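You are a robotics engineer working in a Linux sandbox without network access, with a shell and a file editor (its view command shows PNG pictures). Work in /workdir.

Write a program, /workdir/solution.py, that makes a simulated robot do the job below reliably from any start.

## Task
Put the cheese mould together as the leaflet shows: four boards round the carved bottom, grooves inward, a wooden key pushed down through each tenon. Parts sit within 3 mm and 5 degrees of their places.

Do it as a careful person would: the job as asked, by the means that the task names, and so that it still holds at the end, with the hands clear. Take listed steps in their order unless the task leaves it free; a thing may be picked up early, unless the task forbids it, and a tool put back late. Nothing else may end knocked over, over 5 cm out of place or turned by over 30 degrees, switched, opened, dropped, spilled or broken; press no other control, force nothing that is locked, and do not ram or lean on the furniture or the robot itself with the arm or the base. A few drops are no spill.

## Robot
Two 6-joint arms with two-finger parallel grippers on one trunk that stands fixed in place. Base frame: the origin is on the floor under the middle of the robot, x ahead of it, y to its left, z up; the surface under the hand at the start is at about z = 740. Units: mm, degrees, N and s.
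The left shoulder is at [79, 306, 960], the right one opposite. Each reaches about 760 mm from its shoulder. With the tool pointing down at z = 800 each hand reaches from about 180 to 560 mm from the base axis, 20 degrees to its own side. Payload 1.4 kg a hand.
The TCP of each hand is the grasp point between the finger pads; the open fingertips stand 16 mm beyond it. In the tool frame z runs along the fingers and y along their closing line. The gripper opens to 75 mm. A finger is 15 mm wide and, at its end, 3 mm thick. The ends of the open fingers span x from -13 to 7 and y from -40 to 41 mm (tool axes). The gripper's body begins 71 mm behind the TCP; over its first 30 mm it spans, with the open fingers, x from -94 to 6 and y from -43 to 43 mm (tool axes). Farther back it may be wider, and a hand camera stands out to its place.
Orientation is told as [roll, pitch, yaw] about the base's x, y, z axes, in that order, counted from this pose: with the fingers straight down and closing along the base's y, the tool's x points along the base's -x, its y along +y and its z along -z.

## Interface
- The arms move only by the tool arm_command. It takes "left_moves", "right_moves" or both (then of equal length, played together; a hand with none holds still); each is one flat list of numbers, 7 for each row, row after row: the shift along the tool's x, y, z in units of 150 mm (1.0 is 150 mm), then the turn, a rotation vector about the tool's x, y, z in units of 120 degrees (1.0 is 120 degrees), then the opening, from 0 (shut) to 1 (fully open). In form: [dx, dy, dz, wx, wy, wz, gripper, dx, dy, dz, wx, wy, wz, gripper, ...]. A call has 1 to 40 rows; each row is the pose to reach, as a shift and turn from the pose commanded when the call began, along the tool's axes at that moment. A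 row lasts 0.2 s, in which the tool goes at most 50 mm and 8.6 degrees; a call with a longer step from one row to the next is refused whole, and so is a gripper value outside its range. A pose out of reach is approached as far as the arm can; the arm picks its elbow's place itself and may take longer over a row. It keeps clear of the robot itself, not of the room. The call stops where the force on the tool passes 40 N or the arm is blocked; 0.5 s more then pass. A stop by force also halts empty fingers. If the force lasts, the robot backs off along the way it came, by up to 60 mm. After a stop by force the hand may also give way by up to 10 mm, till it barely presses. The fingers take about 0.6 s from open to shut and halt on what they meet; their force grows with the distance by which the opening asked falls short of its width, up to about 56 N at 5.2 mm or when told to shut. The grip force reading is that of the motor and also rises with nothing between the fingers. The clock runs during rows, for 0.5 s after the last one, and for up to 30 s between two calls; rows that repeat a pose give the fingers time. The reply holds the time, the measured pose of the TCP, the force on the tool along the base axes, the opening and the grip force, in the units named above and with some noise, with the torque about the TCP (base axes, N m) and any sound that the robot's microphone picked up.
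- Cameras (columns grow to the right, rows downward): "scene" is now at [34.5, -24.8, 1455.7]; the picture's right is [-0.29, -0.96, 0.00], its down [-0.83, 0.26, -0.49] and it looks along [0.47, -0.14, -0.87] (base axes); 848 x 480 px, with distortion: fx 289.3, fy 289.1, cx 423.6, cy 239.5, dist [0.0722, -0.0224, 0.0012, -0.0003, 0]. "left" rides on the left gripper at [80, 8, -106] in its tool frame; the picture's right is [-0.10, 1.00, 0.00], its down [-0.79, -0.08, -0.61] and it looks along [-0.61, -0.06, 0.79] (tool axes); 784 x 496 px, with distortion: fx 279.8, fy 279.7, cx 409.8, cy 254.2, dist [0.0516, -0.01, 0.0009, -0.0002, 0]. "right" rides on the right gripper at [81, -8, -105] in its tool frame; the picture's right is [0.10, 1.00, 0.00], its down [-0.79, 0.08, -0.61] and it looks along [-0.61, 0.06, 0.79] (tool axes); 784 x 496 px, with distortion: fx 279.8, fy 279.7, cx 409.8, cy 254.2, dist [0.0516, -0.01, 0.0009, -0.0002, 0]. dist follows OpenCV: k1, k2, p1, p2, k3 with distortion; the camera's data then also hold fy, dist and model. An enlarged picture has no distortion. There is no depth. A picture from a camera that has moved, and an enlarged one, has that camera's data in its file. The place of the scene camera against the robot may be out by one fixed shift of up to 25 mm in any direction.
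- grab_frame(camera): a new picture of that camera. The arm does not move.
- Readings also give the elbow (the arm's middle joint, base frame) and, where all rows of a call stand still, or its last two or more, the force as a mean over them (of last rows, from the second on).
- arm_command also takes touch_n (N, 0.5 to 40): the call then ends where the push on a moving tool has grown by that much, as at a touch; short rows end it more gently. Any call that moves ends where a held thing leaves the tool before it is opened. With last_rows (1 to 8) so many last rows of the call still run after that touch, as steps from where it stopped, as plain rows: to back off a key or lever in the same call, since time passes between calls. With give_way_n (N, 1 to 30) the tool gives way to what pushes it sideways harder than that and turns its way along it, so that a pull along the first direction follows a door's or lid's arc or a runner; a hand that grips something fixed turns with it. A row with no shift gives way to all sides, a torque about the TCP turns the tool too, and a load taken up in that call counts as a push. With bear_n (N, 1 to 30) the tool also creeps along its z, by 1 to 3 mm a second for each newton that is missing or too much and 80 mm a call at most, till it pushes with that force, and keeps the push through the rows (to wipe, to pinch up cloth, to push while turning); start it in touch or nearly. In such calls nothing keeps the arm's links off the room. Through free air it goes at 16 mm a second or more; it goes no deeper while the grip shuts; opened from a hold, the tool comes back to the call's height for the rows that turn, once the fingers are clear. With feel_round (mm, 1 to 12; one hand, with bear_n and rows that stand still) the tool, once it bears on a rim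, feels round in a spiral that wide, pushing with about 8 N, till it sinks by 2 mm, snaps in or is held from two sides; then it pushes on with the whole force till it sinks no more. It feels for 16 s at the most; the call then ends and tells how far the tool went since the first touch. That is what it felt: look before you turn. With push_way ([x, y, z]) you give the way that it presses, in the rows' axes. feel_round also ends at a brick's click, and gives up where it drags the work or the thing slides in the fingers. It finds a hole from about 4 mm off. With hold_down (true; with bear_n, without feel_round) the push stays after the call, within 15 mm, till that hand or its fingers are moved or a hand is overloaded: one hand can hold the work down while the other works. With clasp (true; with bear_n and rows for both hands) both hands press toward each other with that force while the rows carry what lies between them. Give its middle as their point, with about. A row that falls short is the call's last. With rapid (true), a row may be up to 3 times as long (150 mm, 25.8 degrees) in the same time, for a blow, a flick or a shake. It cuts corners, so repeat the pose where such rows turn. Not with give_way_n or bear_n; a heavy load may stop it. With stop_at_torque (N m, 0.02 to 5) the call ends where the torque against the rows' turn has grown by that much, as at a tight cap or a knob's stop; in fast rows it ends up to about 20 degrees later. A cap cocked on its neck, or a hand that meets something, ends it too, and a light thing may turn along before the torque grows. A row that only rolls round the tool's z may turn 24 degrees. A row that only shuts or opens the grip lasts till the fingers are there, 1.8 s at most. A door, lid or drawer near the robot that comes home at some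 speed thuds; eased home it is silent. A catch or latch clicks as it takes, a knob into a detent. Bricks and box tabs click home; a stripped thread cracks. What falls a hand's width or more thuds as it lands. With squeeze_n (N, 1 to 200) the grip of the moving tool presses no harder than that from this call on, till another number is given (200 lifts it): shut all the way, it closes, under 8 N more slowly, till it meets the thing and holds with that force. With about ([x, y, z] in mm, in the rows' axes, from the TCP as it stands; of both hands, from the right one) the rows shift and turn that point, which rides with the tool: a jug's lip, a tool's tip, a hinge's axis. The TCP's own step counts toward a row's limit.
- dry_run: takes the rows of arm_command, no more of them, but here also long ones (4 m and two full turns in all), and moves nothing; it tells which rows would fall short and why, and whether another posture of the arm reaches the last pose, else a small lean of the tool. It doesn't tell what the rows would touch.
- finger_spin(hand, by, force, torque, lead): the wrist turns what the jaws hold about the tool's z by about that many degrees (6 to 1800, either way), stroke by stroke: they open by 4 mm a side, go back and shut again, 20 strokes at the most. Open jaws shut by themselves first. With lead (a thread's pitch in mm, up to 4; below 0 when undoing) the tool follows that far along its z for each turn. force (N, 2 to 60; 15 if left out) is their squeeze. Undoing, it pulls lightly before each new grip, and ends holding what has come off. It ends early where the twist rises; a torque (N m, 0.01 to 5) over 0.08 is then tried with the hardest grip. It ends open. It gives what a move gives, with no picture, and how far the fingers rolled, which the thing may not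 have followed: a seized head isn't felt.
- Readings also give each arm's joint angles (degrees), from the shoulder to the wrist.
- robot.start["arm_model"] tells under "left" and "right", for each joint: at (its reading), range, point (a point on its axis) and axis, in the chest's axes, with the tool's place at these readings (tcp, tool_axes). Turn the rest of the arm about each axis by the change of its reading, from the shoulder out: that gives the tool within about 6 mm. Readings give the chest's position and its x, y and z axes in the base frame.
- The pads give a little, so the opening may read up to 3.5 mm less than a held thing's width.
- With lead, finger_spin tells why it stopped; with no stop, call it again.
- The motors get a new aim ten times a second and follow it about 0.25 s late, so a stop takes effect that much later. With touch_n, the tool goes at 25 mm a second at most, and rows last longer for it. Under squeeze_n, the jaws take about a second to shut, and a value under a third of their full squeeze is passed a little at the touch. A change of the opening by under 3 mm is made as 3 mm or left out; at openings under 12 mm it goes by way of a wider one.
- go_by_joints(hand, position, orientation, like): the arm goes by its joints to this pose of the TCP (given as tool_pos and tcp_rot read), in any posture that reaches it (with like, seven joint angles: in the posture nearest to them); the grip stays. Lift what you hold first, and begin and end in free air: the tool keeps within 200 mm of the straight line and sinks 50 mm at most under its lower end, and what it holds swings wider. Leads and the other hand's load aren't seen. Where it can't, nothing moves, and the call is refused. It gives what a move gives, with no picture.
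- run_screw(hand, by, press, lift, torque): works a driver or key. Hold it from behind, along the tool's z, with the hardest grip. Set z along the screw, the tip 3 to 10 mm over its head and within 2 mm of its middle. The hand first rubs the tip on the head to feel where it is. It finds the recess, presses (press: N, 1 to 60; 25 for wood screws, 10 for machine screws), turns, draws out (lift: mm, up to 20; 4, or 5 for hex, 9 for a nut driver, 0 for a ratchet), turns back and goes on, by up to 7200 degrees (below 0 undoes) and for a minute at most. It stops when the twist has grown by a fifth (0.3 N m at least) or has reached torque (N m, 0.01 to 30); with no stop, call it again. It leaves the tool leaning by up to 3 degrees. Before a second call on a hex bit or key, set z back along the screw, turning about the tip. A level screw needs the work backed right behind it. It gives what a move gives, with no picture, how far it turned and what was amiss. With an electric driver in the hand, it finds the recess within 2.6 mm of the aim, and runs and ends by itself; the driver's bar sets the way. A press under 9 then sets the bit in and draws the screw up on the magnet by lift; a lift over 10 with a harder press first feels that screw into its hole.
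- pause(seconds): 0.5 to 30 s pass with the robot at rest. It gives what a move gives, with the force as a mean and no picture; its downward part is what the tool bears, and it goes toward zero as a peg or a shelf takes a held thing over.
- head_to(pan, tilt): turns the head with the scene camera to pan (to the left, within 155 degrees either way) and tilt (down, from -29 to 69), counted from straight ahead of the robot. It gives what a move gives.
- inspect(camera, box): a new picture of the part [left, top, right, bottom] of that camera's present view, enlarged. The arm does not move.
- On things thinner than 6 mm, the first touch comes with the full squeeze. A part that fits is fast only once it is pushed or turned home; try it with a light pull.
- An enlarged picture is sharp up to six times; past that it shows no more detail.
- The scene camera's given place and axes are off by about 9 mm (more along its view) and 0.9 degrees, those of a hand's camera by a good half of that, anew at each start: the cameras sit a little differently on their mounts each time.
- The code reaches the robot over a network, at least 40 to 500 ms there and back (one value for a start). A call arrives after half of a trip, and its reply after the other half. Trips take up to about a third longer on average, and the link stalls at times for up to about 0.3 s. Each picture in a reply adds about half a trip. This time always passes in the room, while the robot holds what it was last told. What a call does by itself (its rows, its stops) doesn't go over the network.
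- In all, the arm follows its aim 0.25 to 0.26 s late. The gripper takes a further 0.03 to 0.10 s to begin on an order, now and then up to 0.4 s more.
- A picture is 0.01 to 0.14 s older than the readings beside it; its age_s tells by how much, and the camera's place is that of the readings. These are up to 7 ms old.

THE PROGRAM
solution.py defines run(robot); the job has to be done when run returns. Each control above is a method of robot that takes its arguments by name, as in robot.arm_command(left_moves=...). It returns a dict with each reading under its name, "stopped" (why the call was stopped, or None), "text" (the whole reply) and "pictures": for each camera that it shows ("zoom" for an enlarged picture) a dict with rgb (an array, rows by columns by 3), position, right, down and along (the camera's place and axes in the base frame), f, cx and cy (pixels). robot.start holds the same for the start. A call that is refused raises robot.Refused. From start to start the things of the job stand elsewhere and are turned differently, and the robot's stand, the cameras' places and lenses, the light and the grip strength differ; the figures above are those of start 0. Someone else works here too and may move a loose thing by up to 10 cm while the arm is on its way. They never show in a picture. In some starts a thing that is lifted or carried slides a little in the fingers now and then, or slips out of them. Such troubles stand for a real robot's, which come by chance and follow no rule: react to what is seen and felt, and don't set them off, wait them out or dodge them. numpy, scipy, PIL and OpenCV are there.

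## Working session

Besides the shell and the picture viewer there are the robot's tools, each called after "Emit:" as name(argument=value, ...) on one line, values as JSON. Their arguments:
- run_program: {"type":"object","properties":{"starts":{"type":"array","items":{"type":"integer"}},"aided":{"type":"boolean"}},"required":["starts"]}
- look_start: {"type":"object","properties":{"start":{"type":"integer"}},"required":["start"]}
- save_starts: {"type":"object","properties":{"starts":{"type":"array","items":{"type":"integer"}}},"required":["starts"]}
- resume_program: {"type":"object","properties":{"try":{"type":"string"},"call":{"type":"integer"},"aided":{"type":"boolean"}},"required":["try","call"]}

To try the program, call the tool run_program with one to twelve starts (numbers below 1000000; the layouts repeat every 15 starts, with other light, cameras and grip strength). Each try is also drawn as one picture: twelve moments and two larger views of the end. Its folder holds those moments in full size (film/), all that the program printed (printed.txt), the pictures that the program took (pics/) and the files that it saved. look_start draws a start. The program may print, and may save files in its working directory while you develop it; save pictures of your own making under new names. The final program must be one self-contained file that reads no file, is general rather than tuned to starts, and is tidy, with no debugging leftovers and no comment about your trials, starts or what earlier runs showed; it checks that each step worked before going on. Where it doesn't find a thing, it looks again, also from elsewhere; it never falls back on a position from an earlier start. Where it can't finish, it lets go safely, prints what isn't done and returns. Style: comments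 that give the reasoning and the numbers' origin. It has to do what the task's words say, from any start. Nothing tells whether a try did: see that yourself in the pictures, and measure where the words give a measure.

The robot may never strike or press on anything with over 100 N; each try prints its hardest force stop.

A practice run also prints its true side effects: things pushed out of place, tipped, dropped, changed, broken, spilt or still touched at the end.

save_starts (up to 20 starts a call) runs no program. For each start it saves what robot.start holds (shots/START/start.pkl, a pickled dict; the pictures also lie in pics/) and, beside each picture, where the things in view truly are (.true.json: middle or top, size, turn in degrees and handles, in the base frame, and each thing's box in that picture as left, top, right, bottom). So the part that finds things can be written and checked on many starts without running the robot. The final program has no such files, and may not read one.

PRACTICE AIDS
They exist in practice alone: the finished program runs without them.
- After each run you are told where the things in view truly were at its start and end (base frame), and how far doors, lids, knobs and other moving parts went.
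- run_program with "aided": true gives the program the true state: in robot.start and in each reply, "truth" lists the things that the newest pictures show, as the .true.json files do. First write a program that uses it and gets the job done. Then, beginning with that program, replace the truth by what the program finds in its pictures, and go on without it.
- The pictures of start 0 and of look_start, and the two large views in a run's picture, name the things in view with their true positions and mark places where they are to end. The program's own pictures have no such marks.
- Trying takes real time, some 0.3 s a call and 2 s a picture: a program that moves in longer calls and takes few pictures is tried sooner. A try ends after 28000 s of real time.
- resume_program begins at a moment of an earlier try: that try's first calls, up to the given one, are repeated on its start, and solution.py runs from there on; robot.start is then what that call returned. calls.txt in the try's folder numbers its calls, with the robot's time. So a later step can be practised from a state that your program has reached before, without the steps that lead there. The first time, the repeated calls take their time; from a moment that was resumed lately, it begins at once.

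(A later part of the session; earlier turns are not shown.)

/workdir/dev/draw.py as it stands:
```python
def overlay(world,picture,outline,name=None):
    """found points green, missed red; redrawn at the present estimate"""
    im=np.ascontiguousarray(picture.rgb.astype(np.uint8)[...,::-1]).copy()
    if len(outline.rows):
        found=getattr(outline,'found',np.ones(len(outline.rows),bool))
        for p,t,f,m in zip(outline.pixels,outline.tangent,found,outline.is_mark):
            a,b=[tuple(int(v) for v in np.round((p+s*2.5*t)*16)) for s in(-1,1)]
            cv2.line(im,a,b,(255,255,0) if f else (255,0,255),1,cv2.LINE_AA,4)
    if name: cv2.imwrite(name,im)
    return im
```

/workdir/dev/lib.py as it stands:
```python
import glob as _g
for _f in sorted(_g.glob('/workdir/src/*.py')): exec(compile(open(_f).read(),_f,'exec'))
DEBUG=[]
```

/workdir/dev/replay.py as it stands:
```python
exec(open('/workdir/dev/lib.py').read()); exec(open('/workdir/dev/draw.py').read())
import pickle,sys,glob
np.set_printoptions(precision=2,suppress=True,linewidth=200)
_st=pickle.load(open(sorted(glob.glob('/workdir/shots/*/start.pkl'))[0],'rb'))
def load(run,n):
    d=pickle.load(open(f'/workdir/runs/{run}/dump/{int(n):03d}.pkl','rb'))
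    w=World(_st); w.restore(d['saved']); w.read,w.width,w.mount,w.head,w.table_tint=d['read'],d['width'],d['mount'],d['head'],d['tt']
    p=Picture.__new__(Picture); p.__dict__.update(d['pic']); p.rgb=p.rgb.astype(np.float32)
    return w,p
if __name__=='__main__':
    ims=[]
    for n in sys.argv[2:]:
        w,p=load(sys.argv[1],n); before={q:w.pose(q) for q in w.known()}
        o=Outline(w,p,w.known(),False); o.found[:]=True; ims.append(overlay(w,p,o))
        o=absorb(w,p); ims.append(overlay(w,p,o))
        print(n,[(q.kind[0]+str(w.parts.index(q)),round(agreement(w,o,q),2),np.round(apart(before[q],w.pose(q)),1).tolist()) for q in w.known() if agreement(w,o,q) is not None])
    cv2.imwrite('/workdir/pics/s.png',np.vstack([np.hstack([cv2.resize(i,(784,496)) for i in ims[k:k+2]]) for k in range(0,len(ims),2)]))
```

```bash
cd /workdir; awk '/SEAT_MORTISE/{n++} n>=1' runs/023_start79/log.txt | grep -E ">>|^[A-Z]" | grep -v CHECKP | head -90 | cut -c1-130
```

```text
SEAT_MORTISE_BOARD mortise4@[444.5 -349.7 775.5] [359.1 -56.4 740.0]
  >> mortise [-21.3 -29.6] [0.8 -64.9 1.4][-0.2 0.0 3.5] [0.8 1.7]
  >> mortise [-17.2 -25.8] [1.1 -61.0 0.3][-0.2 -0.1 3.6] [0.4 1.2]
  >> mortise [ -8.3 -15.6] [0.1 -51.6 0.2][-0.3 -0.0 3.0] [0.6 1.3]
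  >> mortise [ -5.3 -12.3] [1.0 -48.3 0.2][-0.4 0.0 2.9] [-0.4  0.2]
  >> mortise [ 3.9 -4.4] [0.4 -39.8 0.3][-0.4 -0.1 3.5] [-0.2  0.6]
  >> mortise [ 8.3 -0.1] [0.4 -35.3 0.3][-0.2 -0.0 3.5] [-0.3  0.3]
  >> mortise [9.2 1.1] [0.8 -34.2 0.1][-0.2 -0.0 3.4] [-0.4 -0.2]
  >> mortise [10.  2.] [0.9 -33.4 0.3][-0.2 -0.0 3.3] [-0.2 -0.3]
  >> mortise [15.6 15. ] [1.1 -24.0 -0.1][0.0 0.0 0.1] [ 0.  -0.8]
  >> mortise [26.  26.8] [0.5 -12.8 0.1][-0.0 -0.0 -0.5] [0.8 0.2]
  >> mortise [37.1 37.8] [1.1 -2.0 -0.1][-0.1 0.0 -0.7] [ 0.6 -0.2]
  >> home [0.1 0.7] [0.0 0.0 0.0][0.0 0.0 0.0] [array([39.1, 39.3])]
  >> home [1.  2.3] [0.0 0.0 0.0][0.0 0.0 0.0] [array([39.7, 39.3])]
  >> home [4.4 5.1] [0.0 0.0 0.0][0.0 0.0 0.0] [array([39.6, 39.3])]
RELEASE mortise4@[359.6 -51.9 739.8]
TAKE mortise3@[579.7 290.7 740.0] left c1.9 o38
LIFT mortise3@[580.1 291.0 740.0]
SEAT_MORTISE_BOARD mortise3@[573.2 290.7 771.5] [356.0 81.6 740.0]
  >> mortise [-29.7 -22.3] [4.2 -67.1 1.6][-0.1 0.0 3.1] [-2.  -1.4]
  >> mortise [-24.5 -17.3] [2.3 -62.2 0.0][-0.3 0.1 3.0] [-0.5  0.3]
  >> mortise [-15.9  -7.2] [1.5 -52.6 -0.1][0.1 0.1 3.7] [0.  0.8]
  >> mortise [-12.7  -4.4] [2.3 -49.7 -0.2][-0.2 0.1 3.5] [-1.  -0.2]
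  >> mortise [-4.1  4.1] [1.0 -41.3 -0.2][-0.2 0.1 3.5] [0.2 0.3]
  >> mortise [0.9 9.3] [0.5 -36.2 -0.2][-0.3 0.0 3.5] [-0.2  0.2]
  >> mortise [1.  9.3] [0.4 -35.9 -0.2][-0.1 0.0 3.4] [-0.1  0.2]
  >> mortise [ 1.9 10. ] [-0.1 -35.2 -0.3][-0.1 0.1 3.4] [0.1 0.3]
  >> mortise [13.9 13.8] [-0.9 -27.2 -0.3][-0.2 0.0 -0.3] [0.  0.6]
  >> mortise [24.7 24. ] [-1.0 -16.9 -0.3][-0.6 0.1 -0.5] [0.  0.6]
  >> mortise [35.2 36. ] [-1.1 -5.6 -0.4][-0.5 0.1 0.6] [-0.4  0.3]
  >> mortise [39.7 39.4] [0.1 -0.6 -0.4][0.2 0.1 -0.0] [-0.6 -0.2]
  >> home [1.2 1.2 0.8] [0.0 0.0 0.0][0.0 0.0 0.0] [array([39.4, 39.6]), array([40.2, 39.8])]
  >> home [1.9 2.  1.7] [0.0 0.0 0.0][0.0 0.0 0.0] [array([39.4, 39.5]), array([40.1, 39.7])]
RELEASE mortise3@[357.3 80.7 739.5]
TAKE key7@[498.6 188.5 741.8] left c0.0 o30
LIFT key7@[498.3 188.3 741.8]
SEAT_KEY key7@[497.1 189.3 780.3] [423.9 95.9 762.9]
  >> key 0 [-1.2 1.1 42.4][0.1 0.3 -0.2] out 1.1
  >> key 1 [-1.7 1.5 31.7][0.2 0.5 -0.2] out 1.5
  >> key 2 [0.6 0.1 31.1][-0.1 -0.1 0.1] out 0.1
  >> key 3 [1.8 -0.6 25.2][-0.3 -0.4 0.2] out -0.6
  >> key 4 [-0.4 0.4 14.7][-0.2 0.1 0.1] out 0.4
  >> key 5 [-0.5 0.3 1.2][-0.2 0.3 -0.1] out 0.3
  >> key 5 [-0.6 0.2 1.3][-0.3 0.2 -0.1] out 0.2
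  >> key 5 [-0.8 0.3 1.3][-0.2 0.4 -0.1] out 0.3
  >> key 5 [-0.9 0.2 1.2][-0.4 0.4 -0.1] out 0.2
  >> key 5 [-0.9 0.1 1.5][-0.5 0.1 -0.1] out 0.1
  >> key 5 [-0.9 0.2 1.4][-0.4 0.3 0.2] out 0.2
  >> key 5 [-1.1 0.4 1.5][-0.2 0.4 0.1] out 0.4
  >> key 5 [-1.1 0.4 1.5][-0.2 0.4 0.1] out 0.4
  >> key 4 [-1.6 0.7 11.9][1.2 -0.1 0.3] out 0.7
  >> key 5 [-1.1 0.5 2.3][0.1 0.1 0.0] out 0.5
  >> key 5 [-1.2 0.4 2.2][-0.3 0.3 -0.0] out 0.4
  >> key 5 [-1.2 0.0 1.9][-1.0 0.4 0.0] out 0.0
  >> key 5 [-1.3 0.1 1.9][-0.8 0.6 0.0] out 0.1
  >> key 5 [-1.3 0.1 1.9][-0.8 0.6 0.0] out 0.1
  >> key 5 [-1.0 0.3 1.7][-0.3 -0.0 0.1] out 0.3
  >> key 5 [-1.0 0.3 1.7][-0.4 -0.0 0.1] out 0.3
  >> key 4 [-1.7 0.7 11.0][1.6 0.3 0.2] out 0.7
  >> key 5 [-1.7 0.5 2.6][-0.0 0.2 -0.3] out 0.5
  >> key 5 [-1.4 0.1 2.2][-0.9 -0.0 -0.0] out 0.2
TROUBLE a key would not go into its hole in seat_key
SECURE
RELEASE key7@[424.0 107.5 765.5] 20
SURVEY
TAKE key8@[558.8 187.3 741.7] left c0.0 o30
LIFT key8@[558.4 186.9 741.7]
SEAT_KEY key8@[557.8 187.0 781.9] [292.2 93.6 762.9]
  >> key 0 [1.2 -0.2 45.4][-0.2 0.0 -0.5] out -0.2
  >> key 1 [-0.4 1.8 32.7][0.0 -0.2 0.0] out 1.8
  >> key 2 [-0.6 1.7 31.0][0.2 0.0 0.1] out 1.7
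  >> key 3 [-0.2 1.4 23.4][0.2 0.3 0.2] out 1.4
  >> key 4 [0.1 0.5 15.7][-0.2 0.2 0.1] out 0.5
  >> key 5 [0.2 0.5 11.1][-0.0 0.2 0.0] out 0.5
  >> key 4 [0.8 0.1 15.4][-0.1 0.0 0.0] out 0.1
  >> key 5 [0.2 0.6 -1.4][0.1 0.0 -0.3] out 0.6
RELEASE key8@[291.7 96.1 761.5] 20
TAKE key9@[545.7 -404.8 741.5] right c0.0 o30
LIFT key9@[544.5 -404.6 741.2]
SEAT_KEY key9@[544.9 -404.3 785.6] [429.9 -56.8 762.9]
  >> key 0 [-0.9 -0.4 43.1][0.1 0.1 0.2] out 0.4
  >> key 1 [1.5 0.7 40.1][0.3 -0.2 0.4] out -0.7
  >> key 0 [-0.6 -0.8 44.5][-0.0 0.1 0.2] out 0.8
  >> key 1 [0.6 -0.2 40.2][0.2 0.1 0.2] out 0.2
  >> key 0 [-0.1 -0.8 44.5][0.0 0.0 0.2] out 0.8
  >> key 1 [2.4 0.5 40.2][0.5 -0.6 0.1] out -0.6
  >> key 0 [-1.3 -1.5 44.5][0.1 0.1 0.1] out 1.5
  >> key 1 [1.1 -0.4 40.2][0.4 -0.3 0.1] out 0.4
  >> key 0 [-0.2 -1.2 44.8][0.1 0.0 0.1] out 1.2
  >> key 1 [1.7 -0.8 40.2][0.4 -0.3 0.1] out 0.8
```

```bash
cd /workdir; grep -A22 "^SURVEY" runs/023_start73/log.txt | grep -n "" | sed -n '24,50p' | cut -c1-110; for s in 87 85; do grep -E "^(TAKE|TROUBLE|SET_DOWN|SEAT_T)|>> tenon" runs/023_start$s/log.txt | cut -c1-110 | grep -A22 -B3 "held thing" | head -30; done; python3 - <<'E'
import cv2,numpy as np
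ims=[cv2.resize(cv2.imread(f'/workdir/runs/023_start{s}/ov/{n:03d}.jpg'),(784,446)) for s,n in((73,98),(73,106),(87,85),(85,140))]
cv2.imwrite('/workdir/pics/s.png',np.vstack([np.hstack(ims[:2]),np.hstack(ims[2:])]))
E
```

```text
24:--
25:SURVEY
26:  mv left 20 t284 [190.8 541.2 964.4] lag [0.8 1.2 -0.6] F [1.4 0.4 0.6] w 0.0  
27:  mv right 24 t290 [189.6 -541.5 964.9] lag [-0.6 -1.0 -0.1] F [0.7 0.2 -1.0] w 74.6  
28:  pic 95 scene b0:0.99 t1:0.98 t2:0.96
29:  pic 96 scene b0:0.99 t1:0.98
30:  pic 97 scene b0:0.98 t2:0.97 m4:0.86
31:  pic 98 scene m4:0.94 h6:0.81 k10:0.77
32:  pic 99 scene h5:0.97 k7:0.94 k8:0.92
33:  pic 100 scene b0:0.76 t2:0.95 m4:0.94 h6:0.95 k9:0.76 k10:0.93
34:  pic 101 scene h5:0.97 k7:0.91 k8:0.92
35:  pic 102 scene h5:0.91 k7:0.91 k8:0.92
36:  pic 103 scene b0:0.70 t2:0.95 m4:0.90 h6:0.95 k9:0.85 k10:0.93
37:  pic 104 scene t2:0.95 m4:0.96 h6:0.92 k9:0.89 k10:0.92
38:  pic 106 scene b0:0.98 t1:0.94 t2:0.88 m3:0.25 h6:0.92 k9:0.90
39:  pic 107 scene b0:0.98 t1:0.96 t2:0.94 m3:0.27
40:  pic 108 scene b0:0.98 t1:0.95 t2:0.93 m3:0.84 h5:0.70
41:FIND_GROOVE mortise3@[359.4 169.6 740.0]
42:  mv left 19 t300 [359.4 240.4 931.6] lag [0.2 0.8 1.6] F [0.4 0.5 0.6] w 74.9  
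43:  pic 109 scene b0:0.97 t1:0.95 t2:0.94 m3:0.83 m4:0.86 h6:0.90 k9:0.88 k10:0.88
44:  pic 110 left b0:0.92 t1:0.94 t2:0.89 m3:0.65
45:  pic 110 left b0:0.96 t1:0.94 t2:0.89 m3:0.65
46:  pic 110 left b0:0.96 t1:0.94 t2:0.89 m3:0.66
47:  mv left 28 t307 [323.1 109.8 928.7] lag [0.3 1.0 -0.6] F [0.6 -0.3 0.1] w 74.9  
48:--
49:SURVEY
50:  mv right 26 t644 [190.0 -540.9 965.8] lag [0.4 -1.0 0.6] F [1.4 -0.9 -0.1] w 20.2  
TROUBLE a bottom is not where it was in drag
TAKE tenon1@[509.0 269.0 740.0] left c0.2 o38
SEAT_TENON_BOARD tenon1@[504.5 271.4 774.1] [293.1 5.7 740.0]
TROUBLE the left arm stopped: stopped in row 4 (left hand): the held thing left the tool; the commanded pose i
TAKE tenon1@[493.0 262.1 740.0] left c0.2 o38
SEAT_TENON_BOARD tenon1@[489.1 262.2 775.1] [292.8 5.8 740.0]
  >> tenon [24.] [1.3 -24.0 2.9][0.2 0.2 -0.4]
  >> tenon [20.3] [1.7 -20.3 2.0][-0.9 -0.3 0.3]
  >> tenon [10.3] [2.3 -10.3 1.5][-0.5 -0.3 -0.2]
  >> tenon [-0.4] [2.7 0.5 0.8][-0.2 -0.4 0.1]
  >> tenon [-0.5] [2.8 0.6 0.8][-0.0 -0.1 0.2]
  >> tenon [-0.5] [2.7 0.6 0.5][0.0 -0.3 0.2]
  >> tenon [-0.5] [2.9 0.5 0.6][-0.1 -0.1 0.2]
  >> tenon [-0.5] [2.7 0.5 0.2][-0.1 -0.2 0.2]
TROUBLE a tenon board would not go over the bottom's edge in seat_tenon_board
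TAKE tenon2@[556.7 -308.5 740.0] right c1.2 o38
SEAT_TENON_BOARD tenon2@[551.3 -308.2 777.1] [432.5 6.9 740.0]
  >> tenon [23.8  1. ] [0.7 -23.8 2.3][-0.1 -0.0 0.2]
  >> tenon [23.1  1. ] [1.2 -23.1 0.4][-1.2 -0.4 0.3]
  >> tenon [8.3 1. ] [2.4 -8.2 0.2][-0.3 -0.4 -0.6]
  >> tenon [-0.3  0.9] [1.8 0.4 0.3][0.0 -0.3 0.1]
  >> tenon [-0.3 -0. ] [1.9 0.3 0.2][-0.3 -0.5 -0.0]
TAKE mortise3@[311.9 295.1 740.0] left c0.9 o38
TAKE mortise4@[259.7 -297.1 740.0] right c0.9 o38
TAKE key7@[494.2 402.2 741.5] left c0.0 o30
TAKE key8@[553.9 403.3 741.2] left c0.0 o30
TAKE mortise3@[345.9 321.2 740.0] left c0.9 o38
TAKE mortise4@[495.0 -205.9 740.0] right c0.0 o38
SET_DOWN mortise4@[490.8 -208.1 773.1]
TROUBLE the right arm stopped: stopped in row 4 (right hand): the held thing left the tool; the commanded pose
TAKE mortise4@[531.3 -125.1 740.0] right c0.9 o38
TAKE key7@[496.1 301.6 741.8] left c0.0 o30
TAKE key8@[556.3 302.9 741.7] left c0.0 o30
TAKE key9@[510.4 -289.9 741.9] right c0.0 o30
TAKE key10@[570.3 -288.7 741.7] right c1.0 o30
```

View /workdir/pics/s.png

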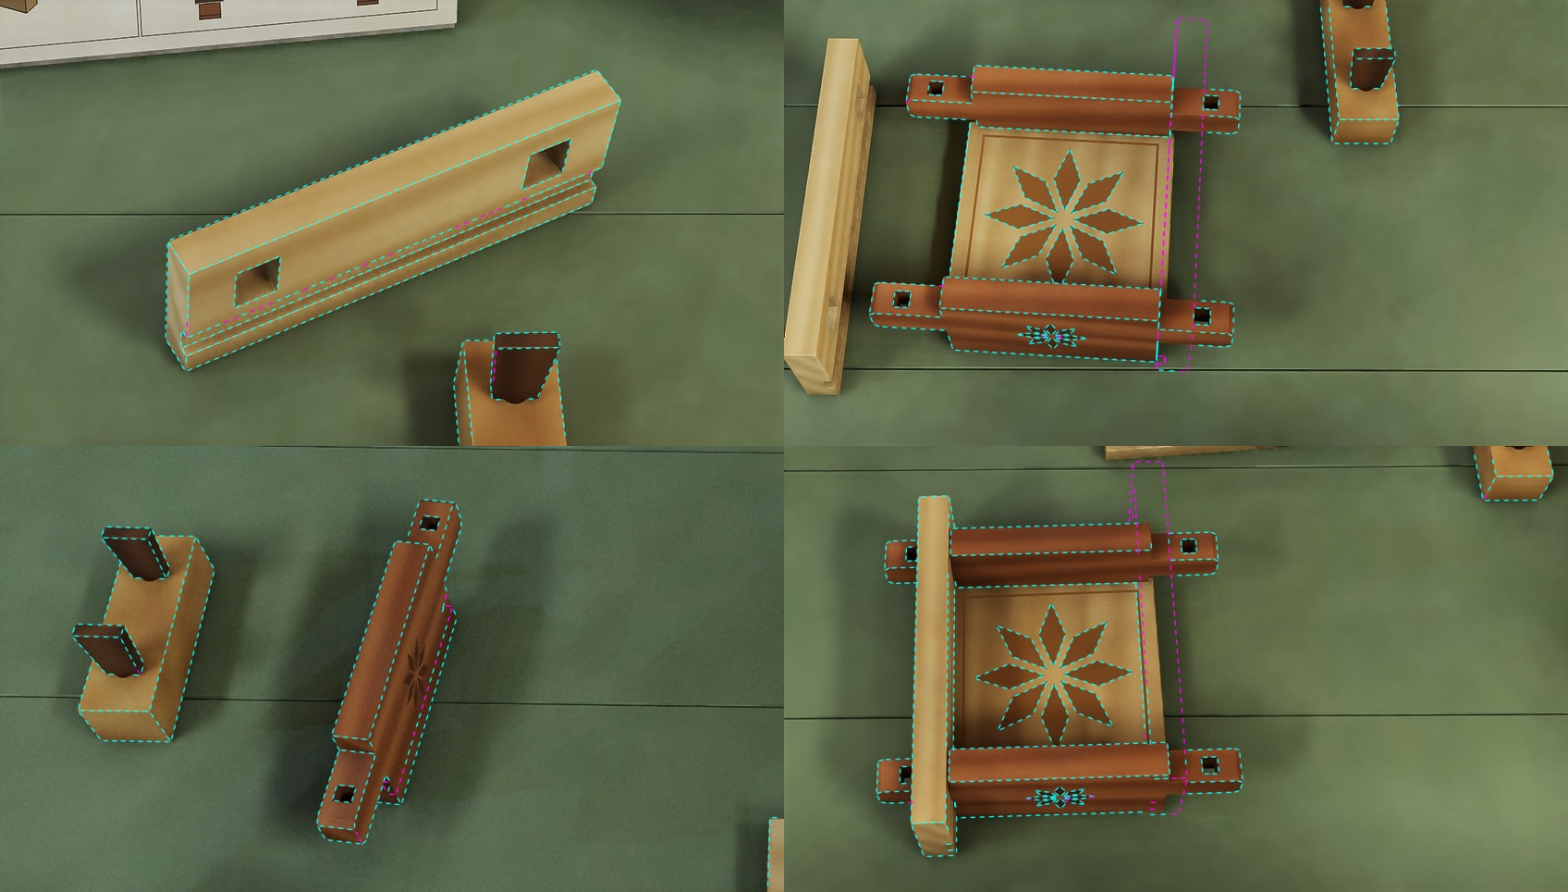

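```bash
cd /workdir; grep -B12 "^TROUBLE a bottom" runs/023_start74/log.txt | cut -c1-120;  grep -B12 "^TROUBLE a bottom" runs/023_start87/log.txt | cut -c1-120; grep -B10 "^TROUBLE the right" runs/023_start84/log.txt | cut -c1-120; python3 dev/replay.py 023_start74 61; cp pics/s.png /tmp/1.png; python3 dev/replay.py 023_start87 39; cp pics/s.png /tmp/2.png;  python3 dev/replay.py 021_start67 46; python3 -c "
import cv2,numpy as np
cv2.imwrite('/workdir/pics/s.png',np.vstack([cv2.imread(f)[:,784:] for f in('/tmp/1.png','/tmp/2.png','/workdir/pics/s.png')]))"
```

```text
  pic 57 left b0:0.92
  mv left 8 t173 [497.1 101.4 779.3] lag [21.9 0.1 15.3] F [3.1 0.0 3.4] w 0.0  
  pic 58 left b0:0.88
  mv left 6 t175 [441.5 60.3 779.5] lag [23.7 -1.4 15.6] F [2.9 -0.3 3.3] w 0.0  
  pic 59 left b0:0.87
  mv left 7 t177 [381.7 17.0 779.7] lag [25.0 -5.2 16.0] F [3.1 -0.5 4.4] w 0.0  
  pic 60 left b0:0.95 h6:0.80
  mv left 4 t178 [329.6 3.9 769.5] lag [4.4 -1.0 6.1] F [2.0 -1.6 -0.2] w 0.0  
  pic 61 left b0:0.14 h6:0.78
  pic 61 left b0:0.14 h6:0.78
  pic 61 left b0:0.14 h6:0.78
  pic 61 left h6:0.78
TROUBLE a bottom is not where it was in drag
  mv right 17 t80 [190.7 -540.1 964.8] lag [0.7 -0.0 -0.2] F [-1.0 1.0 -1.2] w 37.7  
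  mv left 38 t88 [637.4 -26.5 908.7] lag [0.8 0.9 3.8] F [-1.2 0.8 0.2] w 0.0  
  pic 36 scene b0:0.97 t2:0.90 m3:0.82 m4:0.89 h6:0.88
  pic 37 left b0:0.77
  mv left 9 t91 [636.0 -27.6 785.4] lag [2.0 0.9 6.5] F [0.4 0.3 0.9] w 0.0  
  pic 38 left b0:0.96
  mv left 7 t93 [643.4 -31.1 775.1] lag [8.0 -1.7 19.4] F [-3.7 2.2 2.1] w 0.0  
  mv left 7 t96 [575.3 -20.9 775.7] lag [17.0 -5.9 20.2] F [5.5 -2.4 0.0] w 0.0  
  pic 39 left b0:0.17
  pic 39 left b0:0.19
  pic 39 left b0:0.27
  pic 39 left 
TROUBLE a bottom is not where it was in drag
  mv right 7 t454 [529.5 -144.6 787.0] lag [0.8 -3.0 1.5] F [2.7 0.2 1.8] w 17.4  
RELEASE mortise3@[529.3 -89.3 740.0]
  mv right 2 t456 [530.6 -143.1 785.1] lag [1.7 -1.4 0.0] F [1.0 0.5 0.4] w 38.3  
  mv right 4 t458 [523.5 -156.3 826.5] lag [-1.8 0.1 -6.4] F [-0.1 -0.1 -1.3] w 38.3  
  pic 125 right t1:0.96 m3:0.85 h6:0.70
CHECKPOINT 282
TAKE mortise3@[529.1 -89.5 740.0] right c1.5 o48
  mv right 4 t460 [525.2 -155.6 905.6] lag [-0.3 0.6 -5.7] F [-1.1 -0.7 -1.6] w 38.3  
  mv right 10 t463 [422.7 -187.0 928.6] lag [0.3 0.7 -1.3] F [2.4 0.0 1.2] w 47.3  
  mv right 33 t467 [448.1 -172.3 929.5] lag [2.7 -1.0 -1.8] F [-3.3 -0.3 -1.3] w 47.3  
TROUBLE the right arm stopped: row 11 (row 11: joint 4 at its end (1 is at the shoulder); short by 2.0 mm and 3.0 degree
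61 [('b0', 0.14, [4.6, 0.7]), ('h6', 0.78, [0.1, 0.0])]
39 [('b0', 0.17, [15.5, 1.7])]
46 [('b0', 0.17, [2.8, 0.3])]
```

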